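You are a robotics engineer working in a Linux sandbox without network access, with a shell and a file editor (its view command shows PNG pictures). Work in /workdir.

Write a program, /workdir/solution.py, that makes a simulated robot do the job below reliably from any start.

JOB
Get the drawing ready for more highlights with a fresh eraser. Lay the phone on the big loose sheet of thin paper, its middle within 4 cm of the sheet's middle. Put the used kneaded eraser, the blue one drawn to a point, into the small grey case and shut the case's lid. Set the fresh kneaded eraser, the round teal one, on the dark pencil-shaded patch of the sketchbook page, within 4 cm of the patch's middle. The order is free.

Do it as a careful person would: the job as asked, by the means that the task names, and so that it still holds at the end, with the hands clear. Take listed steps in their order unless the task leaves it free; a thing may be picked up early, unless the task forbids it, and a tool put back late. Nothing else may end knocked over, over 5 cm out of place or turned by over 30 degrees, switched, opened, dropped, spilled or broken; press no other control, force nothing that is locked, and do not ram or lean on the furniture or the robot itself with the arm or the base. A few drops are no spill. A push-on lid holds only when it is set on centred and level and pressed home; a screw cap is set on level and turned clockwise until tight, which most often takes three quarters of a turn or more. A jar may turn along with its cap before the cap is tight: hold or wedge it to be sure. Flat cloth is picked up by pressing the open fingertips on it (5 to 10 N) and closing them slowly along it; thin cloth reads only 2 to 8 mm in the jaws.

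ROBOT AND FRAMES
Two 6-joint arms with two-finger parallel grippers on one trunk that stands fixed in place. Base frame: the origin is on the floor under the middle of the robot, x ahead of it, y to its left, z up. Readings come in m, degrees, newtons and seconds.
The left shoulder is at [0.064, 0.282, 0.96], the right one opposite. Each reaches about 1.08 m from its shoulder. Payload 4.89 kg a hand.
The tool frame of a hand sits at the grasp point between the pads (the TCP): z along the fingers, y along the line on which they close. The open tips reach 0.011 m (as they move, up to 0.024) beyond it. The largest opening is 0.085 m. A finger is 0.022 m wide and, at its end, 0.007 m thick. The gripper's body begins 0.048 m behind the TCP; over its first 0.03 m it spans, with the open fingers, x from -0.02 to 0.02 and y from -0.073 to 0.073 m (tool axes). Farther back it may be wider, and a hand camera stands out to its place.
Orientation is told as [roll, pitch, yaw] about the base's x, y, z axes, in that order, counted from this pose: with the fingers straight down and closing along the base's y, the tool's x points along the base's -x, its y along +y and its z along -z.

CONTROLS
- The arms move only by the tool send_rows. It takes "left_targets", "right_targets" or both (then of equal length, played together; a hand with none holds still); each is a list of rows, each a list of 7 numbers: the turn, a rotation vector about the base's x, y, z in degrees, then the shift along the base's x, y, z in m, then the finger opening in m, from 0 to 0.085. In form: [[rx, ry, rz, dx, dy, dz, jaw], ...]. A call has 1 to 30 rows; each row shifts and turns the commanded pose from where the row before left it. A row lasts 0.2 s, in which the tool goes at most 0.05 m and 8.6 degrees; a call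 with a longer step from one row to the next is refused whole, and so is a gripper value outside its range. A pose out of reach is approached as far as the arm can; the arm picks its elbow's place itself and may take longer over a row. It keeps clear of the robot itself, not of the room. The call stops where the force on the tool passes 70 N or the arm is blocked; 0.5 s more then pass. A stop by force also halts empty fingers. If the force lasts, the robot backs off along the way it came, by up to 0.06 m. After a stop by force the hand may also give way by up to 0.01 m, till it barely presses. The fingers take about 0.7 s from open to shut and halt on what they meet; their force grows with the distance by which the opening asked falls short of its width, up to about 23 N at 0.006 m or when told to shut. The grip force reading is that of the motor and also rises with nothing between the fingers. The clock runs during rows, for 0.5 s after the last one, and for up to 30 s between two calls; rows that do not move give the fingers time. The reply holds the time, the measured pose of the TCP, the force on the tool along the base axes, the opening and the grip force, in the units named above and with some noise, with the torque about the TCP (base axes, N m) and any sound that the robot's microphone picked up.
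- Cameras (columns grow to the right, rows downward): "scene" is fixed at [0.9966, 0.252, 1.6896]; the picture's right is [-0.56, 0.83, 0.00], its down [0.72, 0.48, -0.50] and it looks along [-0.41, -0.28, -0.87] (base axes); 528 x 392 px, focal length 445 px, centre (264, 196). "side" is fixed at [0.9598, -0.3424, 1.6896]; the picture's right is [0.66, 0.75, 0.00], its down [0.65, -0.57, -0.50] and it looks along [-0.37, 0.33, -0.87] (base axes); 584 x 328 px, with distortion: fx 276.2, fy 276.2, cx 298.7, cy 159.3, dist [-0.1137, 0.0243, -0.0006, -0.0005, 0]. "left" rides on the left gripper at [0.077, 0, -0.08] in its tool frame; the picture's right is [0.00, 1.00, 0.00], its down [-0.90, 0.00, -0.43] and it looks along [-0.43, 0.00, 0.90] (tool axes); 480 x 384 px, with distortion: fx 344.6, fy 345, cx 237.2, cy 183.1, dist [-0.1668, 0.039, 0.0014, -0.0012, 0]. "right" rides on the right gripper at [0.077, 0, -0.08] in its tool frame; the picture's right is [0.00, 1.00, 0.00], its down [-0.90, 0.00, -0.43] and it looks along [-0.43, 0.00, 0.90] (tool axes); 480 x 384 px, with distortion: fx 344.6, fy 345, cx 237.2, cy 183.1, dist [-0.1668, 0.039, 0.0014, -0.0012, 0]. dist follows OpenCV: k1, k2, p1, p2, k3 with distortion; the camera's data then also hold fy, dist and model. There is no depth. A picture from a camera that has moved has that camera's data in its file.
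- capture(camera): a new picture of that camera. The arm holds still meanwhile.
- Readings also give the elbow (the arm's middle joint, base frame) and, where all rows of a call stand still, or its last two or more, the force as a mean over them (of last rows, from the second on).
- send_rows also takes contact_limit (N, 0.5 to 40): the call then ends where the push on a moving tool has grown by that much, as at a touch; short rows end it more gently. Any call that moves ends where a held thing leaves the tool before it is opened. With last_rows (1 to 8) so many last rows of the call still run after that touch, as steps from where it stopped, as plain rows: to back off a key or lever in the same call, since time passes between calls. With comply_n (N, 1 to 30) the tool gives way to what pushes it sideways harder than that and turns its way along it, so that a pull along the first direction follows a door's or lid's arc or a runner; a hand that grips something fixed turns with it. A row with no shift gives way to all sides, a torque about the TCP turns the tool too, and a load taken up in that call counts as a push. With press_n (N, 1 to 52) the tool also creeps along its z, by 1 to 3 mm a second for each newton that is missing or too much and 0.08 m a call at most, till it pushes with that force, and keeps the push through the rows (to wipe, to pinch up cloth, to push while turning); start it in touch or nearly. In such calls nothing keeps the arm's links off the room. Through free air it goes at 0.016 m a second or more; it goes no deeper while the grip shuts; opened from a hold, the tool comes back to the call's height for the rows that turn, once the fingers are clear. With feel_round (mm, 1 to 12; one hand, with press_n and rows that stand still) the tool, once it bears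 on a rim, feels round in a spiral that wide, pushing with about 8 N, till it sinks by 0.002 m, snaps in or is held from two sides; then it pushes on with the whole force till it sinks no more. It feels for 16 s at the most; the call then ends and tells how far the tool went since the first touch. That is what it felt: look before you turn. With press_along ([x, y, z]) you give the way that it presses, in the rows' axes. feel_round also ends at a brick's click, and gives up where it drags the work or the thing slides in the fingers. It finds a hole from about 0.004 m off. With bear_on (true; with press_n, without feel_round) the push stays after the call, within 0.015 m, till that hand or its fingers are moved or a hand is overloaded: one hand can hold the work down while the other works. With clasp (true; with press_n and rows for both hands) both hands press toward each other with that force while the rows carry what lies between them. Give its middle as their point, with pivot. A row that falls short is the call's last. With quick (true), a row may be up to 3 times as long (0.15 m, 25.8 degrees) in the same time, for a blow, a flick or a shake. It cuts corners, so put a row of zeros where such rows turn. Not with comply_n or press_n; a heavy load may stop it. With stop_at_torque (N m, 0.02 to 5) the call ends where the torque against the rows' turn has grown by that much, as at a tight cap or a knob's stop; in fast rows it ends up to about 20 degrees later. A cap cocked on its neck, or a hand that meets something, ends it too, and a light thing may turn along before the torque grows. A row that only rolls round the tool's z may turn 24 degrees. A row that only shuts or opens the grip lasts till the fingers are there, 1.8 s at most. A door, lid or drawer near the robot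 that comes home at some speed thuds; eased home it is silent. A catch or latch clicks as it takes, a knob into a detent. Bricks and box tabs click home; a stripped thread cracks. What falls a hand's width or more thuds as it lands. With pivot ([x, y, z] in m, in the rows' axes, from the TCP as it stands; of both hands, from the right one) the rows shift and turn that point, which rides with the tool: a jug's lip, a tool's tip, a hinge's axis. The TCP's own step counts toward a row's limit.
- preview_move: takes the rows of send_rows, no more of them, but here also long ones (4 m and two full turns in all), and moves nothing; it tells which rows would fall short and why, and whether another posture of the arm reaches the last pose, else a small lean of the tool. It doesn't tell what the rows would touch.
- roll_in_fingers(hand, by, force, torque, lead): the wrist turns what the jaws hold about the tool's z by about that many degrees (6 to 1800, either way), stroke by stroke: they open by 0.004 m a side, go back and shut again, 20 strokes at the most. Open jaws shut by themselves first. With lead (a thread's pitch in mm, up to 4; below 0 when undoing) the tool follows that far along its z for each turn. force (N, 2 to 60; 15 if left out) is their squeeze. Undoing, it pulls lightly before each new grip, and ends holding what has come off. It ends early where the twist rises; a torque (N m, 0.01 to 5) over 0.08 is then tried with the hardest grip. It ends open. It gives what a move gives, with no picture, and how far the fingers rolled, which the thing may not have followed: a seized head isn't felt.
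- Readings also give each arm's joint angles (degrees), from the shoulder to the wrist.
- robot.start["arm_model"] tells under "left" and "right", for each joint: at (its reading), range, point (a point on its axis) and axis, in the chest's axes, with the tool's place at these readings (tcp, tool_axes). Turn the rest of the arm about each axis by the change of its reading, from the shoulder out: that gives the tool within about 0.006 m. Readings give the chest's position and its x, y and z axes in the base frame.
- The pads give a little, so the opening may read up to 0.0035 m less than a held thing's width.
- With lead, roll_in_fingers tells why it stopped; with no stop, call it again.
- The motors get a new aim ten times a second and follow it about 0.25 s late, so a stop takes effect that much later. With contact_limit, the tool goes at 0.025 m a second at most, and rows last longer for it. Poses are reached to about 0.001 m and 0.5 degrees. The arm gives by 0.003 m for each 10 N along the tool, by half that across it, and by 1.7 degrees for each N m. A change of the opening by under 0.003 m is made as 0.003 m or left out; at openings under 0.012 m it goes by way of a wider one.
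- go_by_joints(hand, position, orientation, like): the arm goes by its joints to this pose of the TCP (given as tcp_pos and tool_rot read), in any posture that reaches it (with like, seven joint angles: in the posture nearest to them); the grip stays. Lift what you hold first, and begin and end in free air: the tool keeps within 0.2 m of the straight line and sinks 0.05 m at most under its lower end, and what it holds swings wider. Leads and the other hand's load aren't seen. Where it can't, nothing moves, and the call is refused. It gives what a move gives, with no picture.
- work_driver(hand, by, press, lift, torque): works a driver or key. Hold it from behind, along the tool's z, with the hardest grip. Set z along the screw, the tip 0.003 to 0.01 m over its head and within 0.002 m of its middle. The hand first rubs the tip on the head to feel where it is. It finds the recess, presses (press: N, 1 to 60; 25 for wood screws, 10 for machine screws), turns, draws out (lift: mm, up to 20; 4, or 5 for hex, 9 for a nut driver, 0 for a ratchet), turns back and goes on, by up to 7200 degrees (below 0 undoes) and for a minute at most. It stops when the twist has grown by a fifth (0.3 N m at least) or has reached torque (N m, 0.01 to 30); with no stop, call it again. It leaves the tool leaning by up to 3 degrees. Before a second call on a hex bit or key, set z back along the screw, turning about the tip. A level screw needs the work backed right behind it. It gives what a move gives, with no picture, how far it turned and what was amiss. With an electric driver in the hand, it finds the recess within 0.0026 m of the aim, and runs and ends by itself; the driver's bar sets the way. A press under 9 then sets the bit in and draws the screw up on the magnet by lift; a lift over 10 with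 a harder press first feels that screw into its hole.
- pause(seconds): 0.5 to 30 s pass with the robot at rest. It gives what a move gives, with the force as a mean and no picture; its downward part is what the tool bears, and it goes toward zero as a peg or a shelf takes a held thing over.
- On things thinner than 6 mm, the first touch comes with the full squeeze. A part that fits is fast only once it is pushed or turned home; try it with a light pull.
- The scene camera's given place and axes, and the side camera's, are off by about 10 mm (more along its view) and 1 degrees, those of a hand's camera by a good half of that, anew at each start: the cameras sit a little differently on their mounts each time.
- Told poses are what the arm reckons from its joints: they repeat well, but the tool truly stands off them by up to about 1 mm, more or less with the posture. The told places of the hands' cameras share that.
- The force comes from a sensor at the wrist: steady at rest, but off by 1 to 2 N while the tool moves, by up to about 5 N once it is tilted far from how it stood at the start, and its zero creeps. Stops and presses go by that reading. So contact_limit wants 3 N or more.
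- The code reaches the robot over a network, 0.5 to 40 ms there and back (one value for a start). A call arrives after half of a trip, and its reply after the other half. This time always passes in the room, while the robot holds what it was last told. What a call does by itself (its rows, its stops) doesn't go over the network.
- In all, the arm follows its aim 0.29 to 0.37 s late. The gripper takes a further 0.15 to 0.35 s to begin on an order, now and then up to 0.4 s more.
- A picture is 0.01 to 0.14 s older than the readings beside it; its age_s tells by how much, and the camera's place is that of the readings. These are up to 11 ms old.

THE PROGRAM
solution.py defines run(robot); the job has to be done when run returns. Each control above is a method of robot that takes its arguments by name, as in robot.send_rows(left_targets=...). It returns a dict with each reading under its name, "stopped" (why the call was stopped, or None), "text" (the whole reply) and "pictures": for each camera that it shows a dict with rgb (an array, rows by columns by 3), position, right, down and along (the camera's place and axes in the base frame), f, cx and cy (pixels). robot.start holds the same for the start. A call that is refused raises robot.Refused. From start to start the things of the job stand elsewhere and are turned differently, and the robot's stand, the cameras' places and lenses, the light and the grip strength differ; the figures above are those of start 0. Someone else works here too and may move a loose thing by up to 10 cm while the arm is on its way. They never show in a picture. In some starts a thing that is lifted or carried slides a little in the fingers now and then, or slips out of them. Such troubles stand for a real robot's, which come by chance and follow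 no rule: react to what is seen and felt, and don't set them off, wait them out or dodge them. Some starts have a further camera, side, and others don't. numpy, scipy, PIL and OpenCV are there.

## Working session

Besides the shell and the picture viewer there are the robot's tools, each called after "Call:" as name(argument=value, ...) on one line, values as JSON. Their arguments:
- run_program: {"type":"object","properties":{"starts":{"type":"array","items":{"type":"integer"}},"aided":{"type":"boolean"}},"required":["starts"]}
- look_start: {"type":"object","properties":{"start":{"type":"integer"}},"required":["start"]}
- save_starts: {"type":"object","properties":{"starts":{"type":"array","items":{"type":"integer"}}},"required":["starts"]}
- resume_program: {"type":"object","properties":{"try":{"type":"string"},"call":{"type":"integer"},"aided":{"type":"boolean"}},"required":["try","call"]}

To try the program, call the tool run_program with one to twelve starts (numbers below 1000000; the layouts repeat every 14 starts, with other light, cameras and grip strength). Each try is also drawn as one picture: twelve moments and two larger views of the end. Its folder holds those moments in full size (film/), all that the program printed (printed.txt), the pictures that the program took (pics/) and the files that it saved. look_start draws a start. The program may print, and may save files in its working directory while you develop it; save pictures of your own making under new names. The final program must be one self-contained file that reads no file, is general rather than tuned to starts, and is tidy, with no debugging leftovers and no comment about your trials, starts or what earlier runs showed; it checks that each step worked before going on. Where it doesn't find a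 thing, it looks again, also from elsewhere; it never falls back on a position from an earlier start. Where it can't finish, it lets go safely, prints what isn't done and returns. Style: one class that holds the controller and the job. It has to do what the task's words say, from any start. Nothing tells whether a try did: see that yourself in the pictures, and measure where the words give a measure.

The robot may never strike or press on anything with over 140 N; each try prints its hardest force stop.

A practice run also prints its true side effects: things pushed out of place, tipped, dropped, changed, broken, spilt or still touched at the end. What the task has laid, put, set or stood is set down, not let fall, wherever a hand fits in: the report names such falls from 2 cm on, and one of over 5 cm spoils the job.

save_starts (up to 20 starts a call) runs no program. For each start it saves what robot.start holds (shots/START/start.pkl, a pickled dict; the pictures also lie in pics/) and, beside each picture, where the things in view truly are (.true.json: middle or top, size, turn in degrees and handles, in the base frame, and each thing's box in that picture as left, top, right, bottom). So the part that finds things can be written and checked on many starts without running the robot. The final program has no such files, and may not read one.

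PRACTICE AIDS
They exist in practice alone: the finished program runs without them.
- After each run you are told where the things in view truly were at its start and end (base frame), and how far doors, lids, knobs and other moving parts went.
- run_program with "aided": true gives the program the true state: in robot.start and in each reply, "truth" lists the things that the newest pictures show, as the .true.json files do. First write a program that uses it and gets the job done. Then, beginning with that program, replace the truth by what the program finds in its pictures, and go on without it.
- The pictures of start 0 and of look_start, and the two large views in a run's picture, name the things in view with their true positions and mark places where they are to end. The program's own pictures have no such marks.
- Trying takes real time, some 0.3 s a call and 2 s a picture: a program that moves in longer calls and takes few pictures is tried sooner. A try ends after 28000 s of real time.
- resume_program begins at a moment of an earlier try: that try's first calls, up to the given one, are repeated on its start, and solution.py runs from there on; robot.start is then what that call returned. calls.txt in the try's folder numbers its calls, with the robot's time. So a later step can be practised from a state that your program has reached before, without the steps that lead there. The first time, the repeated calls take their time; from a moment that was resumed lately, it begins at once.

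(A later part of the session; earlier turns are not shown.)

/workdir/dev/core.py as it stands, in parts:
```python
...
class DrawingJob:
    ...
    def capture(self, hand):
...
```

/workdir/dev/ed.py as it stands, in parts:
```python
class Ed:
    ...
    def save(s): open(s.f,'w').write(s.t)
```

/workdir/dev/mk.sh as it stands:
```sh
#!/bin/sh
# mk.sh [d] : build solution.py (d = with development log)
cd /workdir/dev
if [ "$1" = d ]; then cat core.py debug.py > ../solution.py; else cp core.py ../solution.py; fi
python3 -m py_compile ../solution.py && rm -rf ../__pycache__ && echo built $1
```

```bash
cd /workdir/runs/035_start422; python3 - <<'E'
from PIL import Image, ImageDraw
ids=['044','053','059','068']
W=Image.new('RGB',(480*2,384*2))
for k,i in enumerate(ids):
    im=Image.open(f'pics/{i}_right.png').convert('RGB'); ImageDraw.Draw(im).text((4,4),i,fill=(255,255,0))
    W.paste(im,(480*(k%2),384*(k//2)))
W.save('/workdir/dev/a.png')
E
cd /workdir; cp solution.py dev/final_035.py; cat > solution.py <<'E'
import numpy as np
def show(r,robot,tag):
    c=robot.capture(camera="right")
    t=[x for x in c.get('truth') or [] if x['name'].startswith('pointed')]
    rel=(np.array(t[0]['centre'])-np.array(r['right_tcp_pos']))*1000 if t else None
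    print(tag,round(r['time_s'],1),r['right_width'],r['right_grasp_force'],None if rel is None else rel.round(1),r['right_tcp_pos'][2],(r['stopped'] or '')[:20])
def run(robot):
    show(robot.start,robot,'start')
    for k in range(8):
        r=robot.pause(seconds=1.0); show(r,robot,k)
E
```

```text
(no output)
```

View /workdir/dev/a.png

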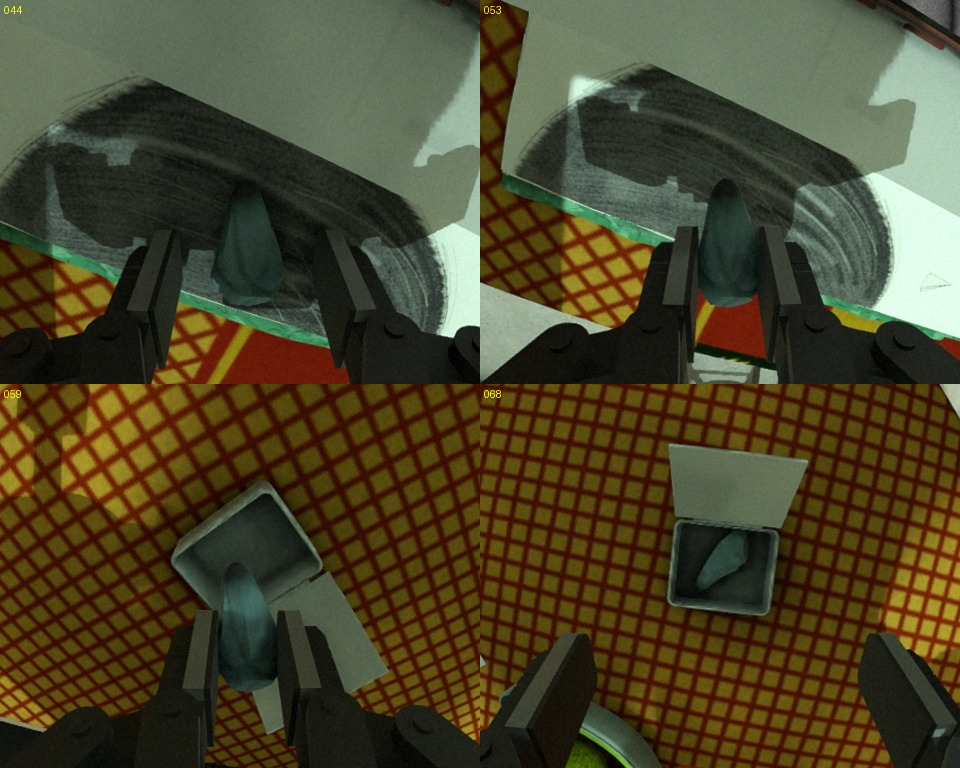

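Call:
resume_program(try="035_start422", call=48, aided=true)

```text
start 422: the program ran to its end; ended at 86 s after 17 calls; force stops 0; side effects: pointed eraser is still touched; picture: runs/036_start422/film.png
truly, at the start (base frame, m): mobile phone middle [0.687, -0.089, 0.771], turned -91.0 degrees; sketchbook middle [0.802, -0.107, 0.763], turned -91.0 degrees; pointed kneaded eraser middle [0.683, -0.221, 0.772]; eraser case middle [0.407, 0.134, 0.773], turned 142.0 degrees; eraser case lid middle [0.381, 0.101, 0.812], turned to 120.0 degrees (shut 0.0, open 120.0); round kneaded eraser middle [0.846, 0.178, 0.769]; plain ear cup middle [0.58, 0.199, 0.801], turned to 0.0 degrees (shut 0.0, open 95.0); folding headphones middle [0.618, 0.212, 0.784], turned -90.0 degrees; keyed ear cup middle [0.672, 0.22, 0.8], turned to 0.0 degrees (shut 0.0, open 95.0); white eraser chip middle [0.616, 0.152, 0.762], turned -90.0 degrees; thin paper sheet middle [0.799, -0.05, 0.765], its own corners [[0.593, 0.104, 0.764], [0.573, -0.173, 0.765], [1.01, -0.205, 0.765], [1.003, 0.074, 0.765]], 100% lying open
truly, at the end (base frame, m): mobile phone middle [0.687, -0.089, 0.771], turned -91.0 degrees; sketchbook middle [0.802, -0.107, 0.763], turned -91.0 degrees; pointed kneaded eraser middle [0.408, 0.137, 0.852]; eraser case middle [0.407, 0.134, 0.773], turned 142.0 degrees; eraser case lid middle [0.381, 0.101, 0.812], turned to 120.0 degrees (shut 0.0, open 120.0); round kneaded eraser middle [0.846, 0.178, 0.769]; plain ear cup middle [0.58, 0.199, 0.801], turned to 0.0 degrees (shut 0.0, open 95.0); white eraser chip middle [0.616, 0.152, 0.762], turned -90.0 degrees; folding headphones middle [0.618, 0.212, 0.784], turned -90.0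 degrees; keyed ear cup middle [0.672, 0.22, 0.8], turned to 0.0 degrees (shut 0.0, open 95.0); thin paper sheet middle [0.799, -0.05, 0.765], its own corners [[0.593, 0.104, 0.764], [0.573, -0.173, 0.765], [1.01, -0.205, 0.765], [1.003, 0.074, 0.765]], 100% lying open
truly, parts that move: eraser case lid turns from 0 (shut) to 120 (open) degrees: 120 at the start, 120 to 120 on the way, 120 at the end; plain ear cup turns from 0 (shut) to 95 (open) degrees: 0 at the start, 0 to 0 on the way, 0 at the end; keyed ear cup turns from 0 (shut) to 95 (open) degrees: 0 at the start, 0 to 0 on the way, 0 at the end
start 73.5 0.0195 1.5 [  0.2   1.  -18.5] 0.8705 
0 75.0 0.0195 1.4 [  0.1   1.  -18.6] 0.8706 
1 76.6 0.0188 1.3 [  0.1   1.  -18.5] 0.8705 
2 78.1 0.0188 1.5 [  0.1   1.  -18.5] 0.8705 
3 79.7 0.0188 0.7 [  0.1   1.  -18.5] 0.8705 
4 81.2 0.0188 1.3 [  0.1   1.  -18.5] 0.8705 
5 82.8 0.0188 0.9 [  0.1   1.  -18.5] 0.8705 
6 84.3 0.0188 1.3 [  0.1   1.  -18.5] 0.8705 
7 85.9 0.0188 1.1 [  0.1   1.  -18.5] 0.8705
```

```bash
cd /workdir; python3 - <<'E'
s=open('solution.py').read()
s=s[:s.index('def run')]+'''def run(robot):
    show(robot.start,robot,'start')
    j=0.019; z=[0]*6+[j]
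    for k in range(4):
        r=robot.send_rows(right_targets=[z]+[[0,0,0,0,0,-0.015,j]]*3+[z]*2); show(r,robot,'down')
        if r['stopped']: break
        r=robot.send_rows(right_targets=[[0,0,0,0,0,0.015,j]]*3+[z]*2); show(r,robot,'up')
        if r['stopped']: break
    r=robot.pause(seconds=1.0); show(r,robot,'end')
'''
open('solution.py','w').write(s)
E
```

```text
(no output)
```

Call:
resume_program(try="035_start422", call=48, aided=true)

```text
start 422: the program ran to its end; ended at 90 s after 19 calls; force stops 0; side effects: pointed eraser is still touched; picture: runs/037_start422/film.png
truly, at the start (base frame, m): mobile phone middle [0.687, -0.089, 0.771], turned -91.0 degrees; sketchbook middle [0.802, -0.107, 0.763], turned -91.0 degrees; pointed kneaded eraser middle [0.683, -0.221, 0.772]; eraser case middle [0.407, 0.134, 0.773], turned 142.0 degrees; eraser case lid middle [0.381, 0.101, 0.812], turned to 120.0 degrees (shut 0.0, open 120.0); round kneaded eraser middle [0.846, 0.178, 0.769]; plain ear cup middle [0.58, 0.199, 0.801], turned to 0.0 degrees (shut 0.0, open 95.0); folding headphones middle [0.618, 0.212, 0.784], turned -90.0 degrees; keyed ear cup middle [0.672, 0.22, 0.8], turned to 0.0 degrees (shut 0.0, open 95.0); white eraser chip middle [0.616, 0.152, 0.762], turned -90.0 degrees; thin paper sheet middle [0.799, -0.05, 0.765], its own corners [[0.593, 0.104, 0.764], [0.573, -0.173, 0.765], [1.01, -0.205, 0.765], [1.003, 0.074, 0.765]], 100% lying open
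truly, at the end (base frame, m): mobile phone middle [0.687, -0.089, 0.771], turned -91.0 degrees; sketchbook middle [0.802, -0.107, 0.763], turned -91.0 degrees; pointed kneaded eraser middle [0.408, 0.137, 0.852]; eraser case middle [0.407, 0.134, 0.773], turned 142.0 degrees; eraser case lid middle [0.381, 0.101, 0.812], turned to 120.0 degrees (shut 0.0, open 120.0); round kneaded eraser middle [0.846, 0.178, 0.769]; plain ear cup middle [0.58, 0.199, 0.801], turned to 0.0 degrees (shut 0.0, open 95.0); folding headphones middle [0.618, 0.212, 0.784], turned -90.0 degrees; keyed ear cup middle [0.672, 0.22, 0.8], turned to 0.0 degrees (shut 0.0, open 95.0); thin paper sheet middle [0.799, -0.05, 0.765], its own corners [[0.593, 0.104, 0.764], [0.573, -0.173, 0.765], [1.01, -0.205, 0.765], [1.003, 0.074, 0.765]], 100% lying open
truly, parts that move: eraser case lid turns from 0 (shut) to 120 (open) degrees: 120 at the start, 120 to 120 on the way, 120 at the end; plain ear cup turns from 0 (shut) to 95 (open) degrees: 0 at the start, 0 to 0 on the way, 0 at the end; keyed ear cup turns from 0 (shut) to 95 (open) degrees: 0 at the start, 0 to 0 on the way, 0 at the end
start 73.5 0.0195 0.6 [  0.1   1.  -18.6] 0.8706 
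down 76.0 0.0188 1.1 [  0.3   0.7 -19.2] 0.8252 
up 77.7 0.0188 0.6 [  0.    0.7 -18.4] 0.8704 
down 79.6 0.0188 0.8 [ -0.2   0.5 -18.5] 0.8255 
up 81.3 0.0188 1.2 [ -0.3   0.5 -18.9] 0.8709 
down 83.2 0.0188 1.1 [ -0.2   0.6 -18.7] 0.8257 
up 85.0 0.0188 1.5 [ -0.3   0.5 -19.5] 0.8705 
down 86.8 0.0188 0.7 [ -0.4   0.7 -18.6] 0.8256 
up 88.6 0.0188 1.0 [  0.    0.8 -18.7] 0.8707 
end 90.1 0.0188 0.9 [  0.1   0.7 -18.5] 0.8705
```

Call:
resume_program(try="035_start422", call=50, aided=true)

```text
start 422: the program ran to its end; ended at 92 s after 19 calls; force stops 0; side effects: none; picture: runs/038_start422/film.png
truly, at the start (base frame, m): mobile phone middle [0.687, -0.089, 0.771], turned -91.0 degrees; sketchbook middle [0.802, -0.107, 0.763], turned -91.0 degrees; pointed kneaded eraser middle [0.683, -0.221, 0.772]; eraser case middle [0.407, 0.134, 0.773], turned 142.0 degrees; eraser case lid middle [0.381, 0.101, 0.812], turned to 120.0 degrees (shut 0.0, open 120.0); round kneaded eraser middle [0.846, 0.178, 0.769]; plain ear cup middle [0.58, 0.199, 0.801], turned to 0.0 degrees (shut 0.0, open 95.0); folding headphones middle [0.618, 0.212, 0.784], turned -90.0 degrees; keyed ear cup middle [0.672, 0.22, 0.8], turned to 0.0 degrees (shut 0.0, open 95.0); white eraser chip middle [0.616, 0.152, 0.762], turned -90.0 degrees; thin paper sheet middle [0.799, -0.05, 0.765], its own corners [[0.593, 0.104, 0.764], [0.573, -0.173, 0.765], [1.01, -0.205, 0.765], [1.003, 0.074, 0.765]], 100% lying open
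truly, at the end (base frame, m): mobile phone middle [0.687, -0.089, 0.771], turned -91.0 degrees; sketchbook middle [0.802, -0.107, 0.763], turned -91.0 degrees; pointed kneaded eraser middle [0.405, 0.135, 0.77]; eraser case middle [0.408, 0.135, 0.773], turned 142.0 degrees; eraser case lid middle [0.382, 0.102, 0.812], turned to 120.0 degrees (shut 0.0, open 120.0); round kneaded eraser middle [0.846, 0.178, 0.769]; plain ear cup middle [0.58, 0.199, 0.801], turned to 0.0 degrees (shut 0.0, open 95.0); folding headphones middle [0.618, 0.212, 0.784], turned -90.0 degrees; keyed ear cup middle [0.672, 0.22, 0.8], turned to 0.0 degrees (shut 0.0, open 95.0); thin paper sheet middle [0.799, -0.05, 0.765], its own corners [[0.593, 0.104, 0.764], [0.573, -0.173, 0.765], [1.01, -0.205, 0.765], [1.003, 0.074, 0.765]], 100% lying open
truly, parts that move: eraser case lid turns from 0 (shut) to 120 (open) degrees: 120 at the start, 120 to 120 on the way, 120 at the end; plain ear cup turns from 0 (shut) to 95 (open) degrees: 0 at the start, 0 to 0 on the way, 0 at the end; keyed ear cup turns from 0 (shut) to 95 (open) degrees: 0 at the start, 0 to 0 on the way, 0 at the end
start 76.1 0.0188 0.1 [ -3.   -3.7 -56.5] 0.8255 stopped in row 6 (ri
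down 78.0 0.0191 1.4 [ -3.1  -1.2 -15.4] 0.7854 
up 79.7 0.0188 0.2 [ -2.7  -1.  -55.5] 0.8255 
down 81.7 0.0191 0.5 [ -2.9  -1.  -15.2] 0.7852 
up 83.3 0.0188 0.2 [ -2.9  -0.8 -55.5] 0.8255 
down 85.3 0.0191 0.9 [ -2.8   0.3 -15.3] 0.7853 
up 87.0 0.0188 0.1 [ -2.    0.5 -55.5] 0.8255 
down 88.8 0.0188 0.4 [ -1.9   0.  -15.4] 0.7854 
up 90.6 0.0188 0.1 [ -2.1   0.2 -55.2] 0.8252 
end 92.1 0.0188 0.1 [ -2.1   0.2 -55.1] 0.8251
```

```bash
cd /workdir/dev && ./mk.sh && cmp final_035.py ../solution.py && echo same
```

```text
built
same
```

Call:
run_program(starts=[420,423,424,425,426,427,428,430,431,432,433,436])

```text
start 420: the program ran to its end; ended at 209 s after 146 calls; force stops 0; side effects: none; picture: runs/039_start420/film.png
truly, at the start (base frame, m): mobile phone middle [0.563, -0.118, 0.771], turned -87.0 degrees; sketchbook middle [0.679, -0.126, 0.763], turned -86.0 degrees; pointed kneaded eraser middle [0.57, -0.249, 0.772]; eraser case middle [0.413, 0.1, 0.773], turned 1.0 degrees; eraser case lid middle [0.412, 0.142, 0.812], turned to 120.0 degrees (shut 0.0, open 120.0); round kneaded eraser middle [0.846, 0.178, 0.769]; headphones power key middle [0.652, 0.211, 0.831], slid to -0.0 (shut 0.0, open 0.001); keyed ear cup middle [0.672, 0.22, 0.8], turned to 0.0 degrees (shut 0.0, open 95.0); plain ear cup middle [0.58, 0.199, 0.801], turned to 0.0 degrees (shut 0.0, open 95.0); folding headphones middle [0.618, 0.212, 0.784], turned -90.0 degrees; white eraser chip middle [0.616, 0.152, 0.762], turned -90.0 degrees; clear wrapper middle [0.852, 0.183, 0.761], its own corners [[0.836, 0.202, 0.76], [0.827, 0.164, 0.76], [0.869, 0.165, 0.761], [0.874, 0.206, 0.762]], 100% lying open; plain wooden pencil middle [0.889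, 0.124, 0.763], turned 175.0 degrees; thin paper sheet middle [0.671, -0.07, 0.765], its own corners [[0.454, 0.067, 0.764], [0.457, -0.211, 0.765], [0.895, -0.206, 0.765], [0.864, 0.071, 0.765]], 100% lying open; wooden tool tray middle [0.85, 0.53, 0.769], turned -90.0 degrees; thin blending stump middle [0.862, 0.53, 0.768], turned -90.0 degrees
truly, at the end (base frame, m): mobile phone middle [0.671, -0.069, 0.771], turned -86.0 degrees; sketchbook middle [0.679, -0.126, 0.763], turned -86.0 degrees; pointed kneaded eraser middle [0.413, 0.102, 0.769]; eraser case middle [0.413, 0.1, 0.773], turned 1.0 degrees; eraser case lid middle [0.413, 0.097, 0.787], turned to -0.0 degrees (shut 0.0, open 120.0); round kneaded eraser middle [0.576, -0.25, 0.774]; folding headphones middle [0.618, 0.212, 0.784], turned -90.0 degrees
truly, parts that move: eraser case lid turns from 0 (shut) to 120 (open) degrees: 120 at the start, -0 to 120 on the way, -0 at the end; headphones power key slides from 0 (shut) to 1 (open) mm: -0 at the start, -0 to -0 on the way, -0 at the end; keyed ear cup turns from 0 (shut) to 95 (open) degrees: 0 at the start, 0 to 0 on the way, 0 at the end; plain ear cup turns from 0 (shut) to 95 (open) degrees: 0 at the start, 0 to 0 on the way, 0 at the end; phone power key slides from 0 (shut) to 1 (open) mm: -0 at the start, -0 to -0 on the way, -0 at the end; phone volume key slides from 0 (shut) to 1 (open) mm: -0 at the start, -0 to -0 on the way, -0 at the end
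All done.

start 423: the program ran to its end; ended at 229 s after 165 calls; force stops 0; side effects: none; picture: runs/039_start423/film.png
truly, at the start (base frame, m): mobile phone middle [0.699, -0.084, 0.771], turned -91.0 degrees; sketchbook middle [0.814, -0.101, 0.763], turned -91.0 degrees; pointed kneaded eraser middle [0.695, -0.216, 0.772]; eraser case middle [0.473, -0.111, 0.773], turned 159.0 degrees; eraser case lid middle [0.458, -0.15, 0.812], turned to 120.0 degrees (shut 0.0, open 120.0); round kneaded eraser middle [0.896, 0.178, 0.769]; plain ear cup middle [0.63, 0.199, 0.801], turned to 0.0 degrees (shut 0.0, open 95.0); white eraser chip middle [0.666, 0.152, 0.762], turned -90.0 degrees; folding headphones middle [0.668, 0.212, 0.784], turned -90.0 degrees; keyed ear cup middle [0.722, 0.22, 0.8], turned to 0.0 degrees (shut 0.0, open 95.0); phone power key middle [0.71, -0.123, 0.771], slid to -0.0 (shut 0.0, open 0.001); phone volume key middle [0.738, -0.124, 0.771], slid to -0.0 (shut 0.0, open 0.001); thin paper sheet middle [0.81, -0.045, 0.765], its own corners [[0.605, 0.108, 0.764], [0.585, -0.168, 0.765], [1.022, -0.199, 0.765], [1.014, 0.08, 0.765]], 100% lying open
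truly, at the end (base frame, m): mobile phone middle [0.813, -0.045, 0.771], turned -92.0 degrees; sketchbook middle [0.814, -0.101, 0.763], turned -91.0 degrees; pointed kneaded eraser middle [0.473, -0.112, 0.769]; eraser case middle [0.473, -0.111, 0.773], turned 159.0 degrees; eraser case lid middle [0.474, -0.109, 0.787], turned to -0.0 degrees (shut 0.0, open 120.0); round kneaded eraser middle [0.703, -0.219, 0.774]
truly, parts that move: eraser case lid turns from 0 (shut) to 120 (open) degrees: 120 at the start, -0 to 120 on the way, -0 at the end; plain ear cup turns from 0 (shut) to 95 (open) degrees: 0 at the start, 0 to 0 on the way, 0 at the end; keyed ear cup turns from 0 (shut) to 95 (open) degrees: 0 at the start, 0 to 0 on the way, 0 at the end; phone power key slides from 0 (shut) to 1 (open) mm: -0 at the start, -0 to -0 on the way, -0 at the end; phone volume key slides from 0 (shut) to 1 (open) mm: -0 at the start, -0 to -0 on the way, -0 at the end; headphones power key slides from 0 (shut) to 1 (open) mm: -0 at the start, -0 to -0 on the way, -0 at the end
Setback: stopped in row 7 (right hand): the held thing left the tool; the commanded pose is now the measured one
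All done.

start 424: the program ran to its end; ended at 203 s after 148 calls; force stops 0; side effects: none; picture: runs/039_start424/film.png
truly, at the start (base frame, m): mobile phone middle [0.649, -0.084, 0.771], turned -91.0 degrees; sketchbook middle [0.764, -0.101, 0.763], turned -91.0 degrees; pointed kneaded eraser middle [0.645, -0.216, 0.772]; eraser case middle [0.372, 0.009, 0.773], turned 24.0 degrees; eraser case lid middle [0.355, 0.047, 0.812], turned to 120.0 degrees (shut 0.0, open 120.0); round kneaded eraser middle [0.846, 0.179, 0.769]; plain ear cup middle [0.58, 0.199, 0.801], turned to 0.0 degrees (shut 0.0, open 95.0); folding headphones middle [0.618, 0.212, 0.784], turned -90.0 degrees; keyed ear cup middle [0.672, 0.221, 0.8], turned to 0.0 degrees (shut 0.0, open 95.0); phone power key middle [0.66, -0.123, 0.771], slid to -0.0 (shut 0.0, open 0.001); phone volume key middle [0.688, -0.123, 0.771], slid to -0.0 (shut 0.0, open 0.001); white eraser chip middle [0.616, 0.152, 0.762], turned -90.0 degrees; thin paper sheet middle [0.76, -0.045, 0.765], its own corners [[0.554, 0.109, 0.764], [0.535, -0.168, 0.765], [0.972, -0.199, 0.765], [0.964, 0.08, 0.765]], 100% lying open
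truly, at the end (base frame, m): mobile phone middle [0.763, -0.044, 0.771], turned -91.0 degrees; sketchbook middle [0.764, -0.101, 0.763], turned -91.0 degrees; pointed kneaded eraser middle [0.374, 0.01, 0.769]; eraser case middle [0.372, 0.009, 0.773], turned 24.0 degrees; eraser case lid middle [0.373, 0.007, 0.787], turned to -0.0 degrees (shut 0.0, open 120.0); round kneaded eraser middle [0.65, -0.216, 0.774]; folding headphones middle [0.618, 0.212, 0.784], turned -90.0 degrees
truly, parts that move: eraser case lid turns from 0 (shut) to 120 (open) degrees: 120 at the start, -0 to 120 on the way, -0 at the end; plain ear cup turns from 0 (shut) to 95 (open) degrees: 0 at the start, 0 to 0 on the way, 0 at the end; keyed ear cup turns from 0 (shut) to 95 (open) degrees: 0 at the start, 0 to 0 on the way, 0 at the end; phone power key slides from 0 (shut) to 1 (open) mm: -0 at the start, -0 to -0 on the way, -0 at the end; phone volume key slides from 0 (shut) to 1 (open) mm: -0 at the start, -0 to -0 on the way, -0 at the end; headphones power key slides from 0 (shut) to 1 (open) mm: -0 at the start, -0 to -0 on the way, -0 at the end
All done.

start 425: the program ran to its end; ended at 208 s after 147 calls; force stops 0; side effects: none; picture: runs/039_start425/film.png
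truly, at the start (base frame, m): mobile phone middle [0.649, -0.084, 0.771], turned -91.0 degrees; sketchbook middle [0.764, -0.101, 0.763], turned -91.0 degrees; pointed kneaded eraser middle [0.645, -0.216, 0.772]; eraser case middle [0.363, 0.15, 0.773], turned -10.0 degrees; eraser case lid middle [0.37, 0.191, 0.812], turned to 120.0 degrees (shut 0.0, open 120.0); round kneaded eraser middle [0.846, 0.178, 0.769]; headphones power key middle [0.652, 0.211, 0.831], slid to -0.0 (shut 0.0, open 0.001); plain ear cup middle [0.58, 0.199, 0.801], turned to 0.0 degrees (shut 0.0, open 95.0); folding headphones middle [0.618, 0.212, 0.784], turned -90.0 degrees; keyed ear cup middle [0.672, 0.22, 0.8], turned to 0.0 degrees (shut 0.0, open 95.0); phone volume key middle [0.688, -0.124, 0.771], slid to -0.0 (shut 0.0, open 0.001); thin paper sheet middle [0.76, -0.045, 0.765], its own corners [[0.555, 0.108, 0.764], [0.535, -0.168, 0.765], [0.972, -0.199, 0.765], [0.964, 0.08, 0.765]], 100% lying open; clear wrapper middle [0.852, 0.183, 0.761], its own corners [[0.836, 0.202, 0.76], [0.827, 0.164, 0.76], [0.869, 0.165, 0.761], [0.874, 0.206, 0.762]], 100% lying open
truly, at the end (base frame, m): mobile phone middle [0.761, -0.046, 0.771], turned -91.0 degrees; sketchbook middle [0.764, -0.101, 0.763], turned -91.0 degrees; pointed kneaded eraser middle [0.364, 0.148, 0.769]; eraser case middle [0.363, 0.15, 0.773], turned -10.0 degrees; eraser case lid middle [0.363, 0.147, 0.787], turned to -0.0 degrees (shut 0.0, open 120.0); round kneaded eraser middle [0.651, -0.217, 0.774]; folding headphones middle [0.618, 0.212, 0.784], turned -90.0 degrees
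truly, parts that move: eraser case lid turns from 0 (shut) to 120 (open) degrees: 120 at the start, -0 to 120 on the way, -0 at the end; headphones power key slides from 0 (shut) to 1 (open) mm: -0 at the start, -0 to -0 on the way, -0 at the end; plain ear cup turns from 0 (shut) to 95 (open) degrees: 0 at the start, 0 to 0 on the way, 0 at the end; keyed ear cup turns from 0 (shut) to 95 (open) degrees: 0 at the start, 0 to 0 on the way, 0 at the end; phone volume key slides from 0 (shut) to 1 (open) mm: -0 at the start, -0 to -0 on the way, -0 at the end; phone power key slides from 0 (shut) to 1 (open) mm: -0 at the start, -0 to -0 on the way, -0 at the end
All done.

start 426: the program ran to its end; ended at 194 s after 137 calls; force stops 0; side effects: none; picture: runs/039_start426/film.png
truly, at the start (base frame, m): mobile phone middle [0.683, -0.009, 0.771], turned 177.0 degrees; sketchbook middle [0.661, -0.123, 0.763], turned 177.0 degrees; pointed kneaded eraser middle [0.551, 0.0, 0.772]; eraser case middle [0.25, -0.072, 0.773], turned 43.0 degrees; eraser case lid middle [0.221, -0.042, 0.812], turned to 120.0 degrees (shut 0.0, open 120.0); round kneaded eraser middle [0.846, 0.178, 0.769]; headphones power key middle [0.652, 0.211, 0.831], slid to -0.0 (shut 0.0, open 0.001); plain ear cup middle [0.58, 0.199, 0.801], turned to 0.0 degrees (shut 0.0, open 95.0); keyed ear cup middle [0.672, 0.22, 0.8], turned to 0.0 degrees (shut 0.0, open 95.0); folding headphones middle [0.618, 0.212, 0.784], turned -90.0 degrees; white eraser chip middle [0.616, 0.152, 0.762], turned -90.0 degrees; phone volume key middle [0.642, -0.047, 0.771], slid to -0.0 (shut 0.0, open 0.001); thin paper sheet middle [0.717, -0.122, 0.765], its own corners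 [[0.879, 0.078, 0.764], [0.603, 0.108, 0.765], [0.555, -0.328, 0.765], [0.834, -0.33, 0.765]], 100% lying open
truly, at the end (base frame, m): mobile phone middle [0.717, -0.125, 0.771], turned 177.0 degrees; sketchbook middle [0.661, -0.123, 0.763], turned 177.0 degrees; pointed kneaded eraser middle [0.25, -0.073, 0.769]; eraser case middle [0.25, -0.072, 0.773], turned 43.0 degrees; eraser case lid middle [0.252, -0.074, 0.787], turned to -0.0 degrees (shut 0.0, open 120.0); round kneaded eraser middle [0.55, -0.005, 0.774]; sketchbook cover middle [0.628, -0.552, 0.755], turned to -2.0 degrees (shut 180.0, open 0.0); folding headphones middle [0.618, 0.212, 0.784], turned -90.0 degrees; plain ear cup middle [0.58, 0.199, 0.801], turned to 0.0 degrees (shut 0.0, open 95.0)
truly, parts that move: eraser case lid turns from 0 (shut) to 120 (open) degrees: 120 at the start, -0 to 120 on the way, -0 at the end; headphones power key slides from 0 (shut) to 1 (open) mm: -0 at the start, -0 to -0 on the way, -0 at the end; plain ear cup turns from 0 (shut) to 95 (open) degrees: 0 at the start, 0 to 0 on the way, 0 at the end; keyed ear cup turns from 0 (shut) to 95 (open) degrees: 0 at the start, 0 to 0 on the way, 0 at the end; phone volume key slides from 0 (shut) to 1 (open) mm: -0 at the start, -0 to -0 on the way, -0 at the end; phone power key slides from 0 (shut) to 1 (open) mm: -0 at the start, -0 to -0 on the way, -0 at the end; sketchbook cover turns from 180 (shut) to 0 (open) degrees: -2 at the start, -2 to -2 on the way, -2 at the end
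All done.

start 427: the program ran to its end; ended at 212 s after 150 calls; force stops 0; side effects: none; picture: runs/039_start427/film.png
truly, at the start (base frame, m): mobile phone middle [0.699, -0.084, 0.771], turned -91.0 degrees; sketchbook middle [0.814, -0.101, 0.763], turned -91.0 degrees; pointed kneaded eraser middle [0.695, -0.216, 0.772]; eraser case middle [0.352, 0.109, 0.773], turned -159.0 degrees; eraser case lid middle [0.367, 0.07, 0.812], turned to 120.0 degrees (shut 0.0, open 120.0); round kneaded eraser middle [0.896, 0.178, 0.769]; plain ear cup middle [0.63, 0.199, 0.801], turned to 0.0 degrees (shut 0.0, open 95.0); phone power key middle [0.71, -0.123, 0.771], slid to -0.0 (shut 0.0, open 0.001); folding headphones middle [0.668, 0.212, 0.784], turned -90.0 degrees; phone volume key middle [0.738, -0.124, 0.771], slid to -0.0 (shut 0.0, open 0.001); keyed ear cup middle [0.722, 0.22, 0.8], turned to 0.0 degrees (shut 0.0, open 95.0); white eraser chip middle [0.666, 0.152, 0.762], turned -90.0 degrees; thin paper sheet middle [0.81, -0.045, 0.765], its own corners [[0.605, 0.108, 0.764], [0.585, -0.168, 0.765], [1.022, -0.199, 0.765], [1.014, 0.08, 0.765]], 100% lying open
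truly, at the end (base frame, m): mobile phone middle [0.813, -0.044, 0.771], turned -91.0 degrees; sketchbook middle [0.814, -0.101, 0.763], turned -91.0 degrees; pointed kneaded eraser middle [0.351, 0.109, 0.769]; eraser case middle [0.352, 0.109, 0.773], turned -159.0 degrees; eraser case lid middle [0.351, 0.111, 0.787], turned to -0.0 degrees (shut 0.0, open 120.0); round kneaded eraser middle [0.701, -0.218, 0.774]
truly, parts that move: eraser case lid turns from 0 (shut) to 120 (open) degrees: 120 at the start, -0 to 120 on the way, -0 at the end; plain ear cup turns from 0 (shut) to 95 (open) degrees: 0 at the start, 0 to 0 on the way, 0 at the end; phone power key slides from 0 (shut) to 1 (open) mm: -0 at the start, -0 to -0 on the way, -0 at the end; phone volume key slides from 0 (shut) to 1 (open) mm: -0 at the start, -0 to -0 on the way, -0 at the end; keyed ear cup turns from 0 (shut) to 95 (open) degrees: 0 at the start, 0 to 0 on the way, 0 at the end; headphones power key slides from 0 (shut) to 1 (open) mm: -0 at the start, -0 to -0 on the way, -0 at the end
All done.

start 428: the program ran to its end; ended at 205 s after 145 calls; force stops 0; side effects: none; picture: runs/039_start428/film.png
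truly, at the start (base frame, m): mobile phone middle [0.699, -0.084, 0.771], turned -91.0 degrees; sketchbook middle [0.814, -0.101, 0.763], turned -91.0 degrees; pointed kneaded eraser middle [0.695, -0.216, 0.772]; eraser case middle [0.476, 0.096, 0.773], turned 177.0 degrees; eraser case lid middle [0.474, 0.054, 0.812], turned to 120.0 degrees (shut 0.0, open 120.0); round kneaded eraser middle [0.896, 0.178, 0.769]; plain ear cup middle [0.63, 0.199, 0.801], turned to 0.0 degrees (shut 0.0, open 95.0); folding headphones middle [0.668, 0.212, 0.784], turned -90.0 degrees; keyed ear cup middle [0.722, 0.22, 0.8], turned to 0.0 degrees (shut 0.0, open 95.0)
truly, at the end (base frame, m): mobile phone middle [0.812, -0.046, 0.771], turned -91.0 degrees; sketchbook middle [0.814, -0.101, 0.763], turned -91.0 degrees; pointed kneaded eraser middle [0.475, 0.096, 0.769]; eraser case middle [0.476, 0.096, 0.773], turned 177.0 degrees; eraser case lid middle [0.476, 0.098, 0.787], turned to -0.0 degrees (shut 0.0, open 120.0); round kneaded eraser middle [0.703, -0.219, 0.774]
truly, parts that move: eraser case lid turns from 0 (shut) to 120 (open) degrees: 120 at the start, -0 to 120 on the way, -0 at the end; plain ear cup turns from 0 (shut) to 95 (open) degrees: 0 at the start, 0 to 0 on the way, 0 at the end; keyed ear cup turns from 0 (shut) to 95 (open) degrees: 0 at the start, 0 to 0 on the way, 0 at the end; phone power key slides from 0 (shut) to 1 (open) mm: -0 at the start, -0 to -0 on the way, -0 at the end; phone volume key slides from 0 (shut) to 1 (open) mm: -0 at the start, -0 to -0 on the way, -0 at the end; headphones power key slides from 0 (shut) to 1 (open) mm: -0 at the start, -0 to -0 on the way, -0 at the end
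All done.

start 430: the program ran to its end; ended at 235 s after 165 calls; force stops 0; side effects: none; picture: runs/039_start430/film.png
truly, at the start (base frame, m): mobile phone middle [0.699, -0.084, 0.771], turned -91.0 degrees; sketchbook middle [0.814, -0.101, 0.763], turned -91.0 degrees; pointed kneaded eraser middle [0.695, -0.216, 0.772]; eraser case middle [0.456, 0.223, 0.773], turned -174.0 degrees; eraser case lid middle [0.461, 0.181, 0.812], turned to 120.0 degrees (shut 0.0, open 120.0); round kneaded eraser middle [0.896, 0.178, 0.769]; plain ear cup middle [0.63, 0.199, 0.801], turned to 0.0 degrees (shut 0.0, open 95.0); folding headphones middle [0.668, 0.212, 0.784], turned -90.0 degrees; keyed ear cup middle [0.722, 0.22, 0.8], turned to 0.0 degrees (shut 0.0, open 95.0); white eraser chip middle [0.666, 0.152, 0.762], turned -90.0 degrees; thin paper sheet middle [0.81, -0.045, 0.765], its own corners [[0.605, 0.108, 0.764], [0.585, -0.168, 0.765], [1.022, -0.199, 0.765], [1.014, 0.08, 0.765]], 100% lying open
truly, at the end (base frame, m): mobile phone middle [0.813, -0.044, 0.771], turned -93.0 degrees; sketchbook middle [0.814, -0.101, 0.763], turned -91.0 degrees; pointed kneaded eraser middle [0.457, 0.223, 0.769]; eraser case middle [0.456, 0.223, 0.773], turned -174.0 degrees; eraser case lid middle [0.456, 0.226, 0.787], turned to -0.0 degrees (shut 0.0, open 120.0); round kneaded eraser middle [0.704, -0.217, 0.774]
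truly, parts that move: eraser case lid turns from 0 (shut) to 120 (open) degrees: 120 at the start, -0 to 120 on the way, -0 at the end; plain ear cup turns from 0 (shut) to 95 (open) degrees: 0 at the start, 0 to 0 on the way, 0 at the end; keyed ear cup turns from 0 (shut) to 95 (open) degrees: 0 at the start, 0 to 0 on the way, 0 at the end; headphones power key slides from 0 (shut) to 1 (open) mm: -0 at the start, -0 to -0 on the way, -0 at the end; phone power key slides from 0 (shut) to 1 (open) mm: -0 at the start, -0 to -0 on the way, -0 at the end; phone volume key slides from 0 (shut) to 1 (open) mm: -0 at the start, -0 to -0 on the way, -0 at the end
Setback: stopped in row 6 (right hand): the held thing left the tool; the commanded pose is now the measured one
All done.

start 431: the program ran to its end; ended at 203 s after 147 calls; force stops 0; side effects: none; picture: runs/039_start431/film.png
truly, at the start (base frame, m): mobile phone middle [0.649, -0.084, 0.771], turned -91.0 degrees; sketchbook middle [0.764, -0.101, 0.763], turned -91.0 degrees; pointed kneaded eraser middle [0.645, -0.216, 0.772]; eraser case middle [0.296, -0.087, 0.773], turned -63.0 degrees; eraser case lid middle [0.333, -0.068, 0.812], turned to 120.0 degrees (shut 0.0, open 120.0); round kneaded eraser middle [0.846, 0.178, 0.769]; headphones power key middle [0.652, 0.211, 0.831], slid to -0.0 (shut 0.0, open 0.001); plain ear cup middle [0.58, 0.199, 0.801], turned to 0.0 degrees (shut 0.0, open 95.0); folding headphones middle [0.618, 0.212, 0.784], turned -90.0 degrees; white eraser chip middle [0.616, 0.152, 0.762], turned -90.0 degrees; keyed ear cup middle [0.672, 0.22, 0.8], turned to 0.0 degrees (shut 0.0, open 95.0); phone power key middle [0.66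, -0.123, 0.771], slid to -0.0 (shut 0.0, open 0.001); thin paper sheet middle [0.76, -0.045, 0.765], its own corners [[0.555, 0.108, 0.764], [0.535, -0.168, 0.765], [0.972, -0.199, 0.765], [0.964, 0.08, 0.765]], 100% lying open; phone volume key middle [0.688, -0.124, 0.771], slid to -0.0 (shut 0.0, open 0.001); clear wrapper middle [0.852, 0.183, 0.761], its own corners [[0.836, 0.202, 0.76], [0.827, 0.164, 0.76], [0.869, 0.165, 0.761], [0.874, 0.206, 0.762]], 100% lying open; plain wooden pencil middle [0.889, 0.124, 0.763], turned 175.0 degrees
truly, at the end (base frame, m): mobile phone middle [0.762, -0.045, 0.771], turned -91.0 degrees; sketchbook middle [0.764, -0.101, 0.763], turned -91.0 degrees; pointed kneaded eraser middle [0.296, -0.087, 0.769]; eraser case middle [0.296, -0.087, 0.773], turned -63.0 degrees; eraser case lid middle [0.294, -0.088, 0.787], turned to -0.0 degrees (shut 0.0, open 120.0); round kneaded eraser middle [0.651, -0.217, 0.774]; folding headphones middle [0.618, 0.212, 0.784], turned -90.0 degrees; plain ear cup middle [0.58, 0.199, 0.801], turned to 0.0 degrees (shut 0.0, open 95.0)
truly, parts that move: eraser case lid turns from 0 (shut) to 120 (open) degrees: 120 at the start, -0 to 120 on the way, -0 at the end; headphones power key slides from 0 (shut) to 1 (open) mm: -0 at the start, -0 to -0 on the way, -0 at the end; plain ear cup turns from 0 (shut) to 95 (open) degrees: 0 at the start, 0 to 0 on the way, 0 at the end; keyed ear cup turns from 0 (shut) to 95 (open) degrees: 0 at the start, 0 to 0 on the way, 0 at the end; phone power key slides from 0 (shut) to 1 (open) mm: -0 at the start, -0 to -0 on the way, -0 at the end; phone volume key slides from 0 (shut) to 1 (open) mm: -0 at the start, -0 to -0 on the way, -0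 at the end
All done.

start 432: the program ran to its end; ended at 213 s after 143 calls; force stops 0; side effects: none; picture: runs/039_start432/film.png
truly, at the start (base frame, m): mobile phone middle [0.649, -0.084, 0.771], turned -91.0 degrees; sketchbook middle [0.764, -0.101, 0.763], turned -91.0 degrees; pointed kneaded eraser middle [0.645, -0.216, 0.772]; eraser case middle [0.418, 0.119, 0.773], turned 111.0 degrees; eraser case lid middle [0.379, 0.104, 0.812], turned to 120.0 degrees (shut 0.0, open 120.0); round kneaded eraser middle [0.846, 0.178, 0.769]; headphones power key middle [0.652, 0.211, 0.831], slid to -0.0 (shut 0.0, open 0.001); keyed ear cup middle [0.672, 0.22, 0.8], turned to 0.0 degrees (shut 0.0, open 95.0); plain ear cup middle [0.58, 0.199, 0.801], turned to 0.0 degrees (shut 0.0, open 95.0); phone power key middle [0.66, -0.123, 0.771], slid to -0.0 (shut 0.0, open 0.001); folding headphones middle [0.618, 0.212, 0.784], turned -90.0 degrees; phone volume key middle [0.688, -0.124, 0.771], slid to -0.0 (shut 0.0, open 0.001); white eraser chip middle [0.616, 0.152, 0.762], turned -90.0 degrees; thin paper sheet middle [0.76, -0.045, 0.765], its own corners [[0.555, 0.108, 0.764], [0.535, -0.168, 0.765], [0.972, -0.199, 0.765], [0.964, 0.08, 0.765]], 100% lying open; clear wrapper middle [0.852, 0.183, 0.761], its own corners [[0.836, 0.202, 0.76], [0.827, 0.164, 0.76], [0.869, 0.165, 0.761], [0.874, 0.206, 0.762]], 100% lying open; plain wooden pencil middle [0.889, 0.124, 0.763], turned 175.0 degrees
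truly, at the end (base frame, m): mobile phone middle [0.763, -0.045, 0.771], turned -91.0 degrees; sketchbook middle [0.764, -0.101, 0.763], turned -91.0 degrees; pointed kneaded eraser middle [0.417, 0.121, 0.769]; eraser case middle [0.418, 0.119, 0.773], turned 111.0 degrees; eraser case lid middle [0.421, 0.12, 0.787], turned to -0.0 degrees (shut 0.0, open 120.0); round kneaded eraser middle [0.65, -0.218, 0.774]; folding headphones middle [0.618, 0.212, 0.784], turned -90.0 degrees
truly, parts that move: eraser case lid turns from 0 (shut) to 120 (open) degrees: 120 at the start, -0 to 120 on the way, -0 at the end; headphones power key slides from 0 (shut) to 1 (open) mm: -0 at the start, -0 to -0 on the way, -0 at the end; keyed ear cup turns from 0 (shut) to 95 (open) degrees: 0 at the start, 0 to 0 on the way, 0 at the end; plain ear cup turns from 0 (shut) to 95 (open) degrees: 0 at the start, 0 to 0 on the way, 0 at the end; phone power key slides from 0 (shut) to 1 (open) mm: -0 at the start, -0 to -0 on the way, -0 at the end; phone volume key slides from 0 (shut) to 1 (open) mm: -0 at the start, -0 to -0 on the way, -0 at the end
All done.

start 433: the program ran to its end; ended at 198 s after 149 calls; force stops 0; side effects: none; picture: runs/039_start433/film.png
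truly, at the start (base frame, m): mobile phone middle [0.699, -0.134, 0.771], turned -91.0 degrees; sketchbook middle [0.814, -0.151, 0.763], turned -91.0 degrees; pointed kneaded eraser middle [0.695, -0.266, 0.772]; eraser case middle [0.429, -0.174, 0.773], turned -45.0 degrees; eraser case lid middle [0.459, -0.145, 0.812], turned to 120.0 degrees (shut 0.0, open 120.0); round kneaded eraser middle [0.896, 0.128, 0.769]; headphones power key middle [0.702, 0.161, 0.831], slid to -0.0 (shut 0.0, open 0.001); plain ear cup middle [0.63, 0.149, 0.801], turned to 0.0 degrees (shut 0.0, open 95.0); keyed ear cup middle [0.722, 0.17, 0.8], turned to 0.0 degrees (shut 0.0, open 95.0); folding headphones middle [0.668, 0.162, 0.784], turned -90.0 degrees; white eraser chip middle [0.666, 0.102, 0.762], turned -90.0 degrees; clear wrapper middle [0.902, 0.133, 0.761], its own corners [[0.886, 0.152, 0.76], [0.877, 0.114, 0.76], [0.919, 0.115, 0.761], [0.924, 0.156, 0.762]], 100% lying open; thin paper sheet middle [0.81, -0.095, 0.765], its own corners [[0.604, 0.058, 0.764], [0.585, -0.218, 0.765], [1.022, -0.249, 0.765], [1.014, 0.03, 0.765]], 100% lying open; plain wooden pencil middle [0.939, 0.074, 0.763], turned 175.0 degrees
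truly, at the end (base frame, m): mobile phone middle [0.812, -0.094, 0.771], turned -91.0 degrees; sketchbook middle [0.814, -0.151, 0.763], turned -91.0 degrees; pointed kneaded eraser middle [0.429, -0.174, 0.769]; eraser case middle [0.429, -0.174, 0.773], turned -45.0 degrees; eraser case lid middle [0.427, -0.176, 0.787], turned to -0.0 degrees (shut 0.0, open 120.0); round kneaded eraser middle [0.702, -0.269, 0.774]
truly, parts that move: eraser case lid turns from 0 (shut) to 120 (open) degrees: 120 at the start, -0 to 120 on the way, -0 at the end; headphones power key slides from 0 (shut) to 1 (open) mm: -0 at the start, -0 to -0 on the way, -0 at the end; plain ear cup turns from 0 (shut) to 95 (open) degrees: 0 at the start, 0 to 0 on the way, 0 at the end; keyed ear cup turns from 0 (shut) to 95 (open) degrees: 0 at the start, 0 to 0 on the way, 0 at the end; phone power key slides from 0 (shut) to 1 (open) mm: -0 at the start, -0 to -0 on the way, -0 at the end; phone volume key slides from 0 (shut) to 1 (open) mm: -0 at the start, -0 to -0 on the way, -0 at the end
All done.

start 436: the program ran to its end; ended at 240 s after 164 calls; force stops 0; side effects: none; picture: runs/039_start436/film.png
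truly, at the start (base frame, m): mobile phone middle [0.687, -0.089, 0.771], turned -91.0 degrees; sketchbook middle [0.802, -0.107, 0.763], turned -91.0 degrees; pointed kneaded eraser middle [0.683, -0.221, 0.772]; eraser case middle [0.407, 0.134, 0.773], turned 142.0 degrees; eraser case lid middle [0.381, 0.101, 0.812], turned to 120.0 degrees (shut 0.0, open 120.0); round kneaded eraser middle [0.846, 0.178, 0.769]; headphones power key middle [0.652, 0.211, 0.831], slid to -0.0 (shut 0.0, open 0.001); keyed ear cup middle [0.672, 0.22, 0.8], turned to 0.0 degrees (shut 0.0, open 95.0); plain ear cup middle [0.58, 0.199, 0.801], turned to 0.0 degrees (shut 0.0, open 95.0); folding headphones middle [0.618, 0.212, 0.784], turned -90.0 degrees; white eraser chip middle [0.616, 0.152, 0.762], turned -90.0 degrees; clear wrapper middle [0.852, 0.183, 0.761], its own corners [[0.836, 0.202, 0.76], [0.827, 0.164, 0.76], [0.869, 0.165, 0.761], [0.874, 0.206, 0.762]], 100% lying open; phone volume key middle [0.726, -0.128, 0.771], slid to -0.0 (shut 0.0, open 0.001); plain wooden pencil middle [0.889, 0.124, 0.763], turned 175.0 degrees; thin paper sheet middle [0.799, -0.05, 0.765], its own corners [[0.593, 0.104, 0.764], [0.573, -0.173, 0.765], [1.01, -0.205, 0.765], [1.003, 0.074, 0.765]], 100% lying open; wooden tool tray middle [0.85, 0.53, 0.769], turned -90.0 degrees
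truly, at the end (base frame, m): mobile phone middle [0.802, -0.051, 0.771], turned -92.0 degrees; sketchbook middle [0.802, -0.107, 0.763], turned -91.0 degrees; pointed kneaded eraser middle [0.407, 0.135, 0.769]; eraser case middle [0.407, 0.134, 0.773], turned 142.0 degrees; eraser case lid middle [0.409, 0.136, 0.787], turned to -0.0 degrees (shut 0.0, open 120.0); round kneaded eraser middle [0.69, -0.221, 0.774]; folding headphones middle [0.618, 0.212, 0.784], turned -90.0 degrees; plain ear cup middle [0.58, 0.199, 0.801], turned to 0.0 degrees (shut 0.0, open 95.0)
truly, parts that move: eraser case lid turns from 0 (shut) to 120 (open) degrees: 120 at the start, -0 to 120 on the way, -0 at the end; headphones power key slides from 0 (shut) to 1 (open) mm: -0 at the start, -0 to -0 on the way, -0 at the end; keyed ear cup turns from 0 (shut) to 95 (open) degrees: 0 at the start, 0 to 0 on the way, 0 at the end; plain ear cup turns from 0 (shut) to 95 (open) degrees: 0 at the start, 0 to 0 on the way, 0 at the end; phone volume key slides from 0 (shut) to 1 (open) mm: -0 at the start, -0 to -0 on the way, -0 at the end; phone power key slides from 0 (shut) to 1 (open) mm: -0 at the start, -0 to -0 on the way, -0 at the end
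Setback: stopped in row 5 (right hand): the held thing left the tool; the commanded pose is now the measured one
All done.
```

```bash
cd /workdir; cmp dev/final_035.py solution.py && echo same; wc -l solution.py; ls runs | tail -30; for s in 423 430 436; do echo == $s; ls runs/039_start$s; cat runs/039_start$s/printed.txt; done
```

```text
same
1036 solution.py
033_start410
034_start401
034_start410
035_start412
035_start413
035_start414
035_start415
035_start416
035_start417
035_start418
035_start419
035_start421
035_start422
035_start429
035_start443
036_start422
037_start422
038_start422
039_start420
039_start423
039_start424
039_start425
039_start426
039_start427
039_start428
039_start430
039_start431
039_start432
039_start433
039_start436
== 423
calls.txt
film
film.png
pics
printed.txt
solution.py
Setback: stopped in row 7 (right hand): the held thing left the tool; the commanded pose is now the measured one
All done.
== 430
calls.txt
film
film.png
pics
printed.txt
solution.py
Setback: stopped in row 6 (right hand): the held thing left the tool; the commanded pose is now the measured one
All done.
== 436
calls.txt
film
film.png
pics
printed.txt
solution.py
Setback: stopped in row 5 (right hand): the held thing left the tool; the commanded pose is now the measured one
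All done.
```

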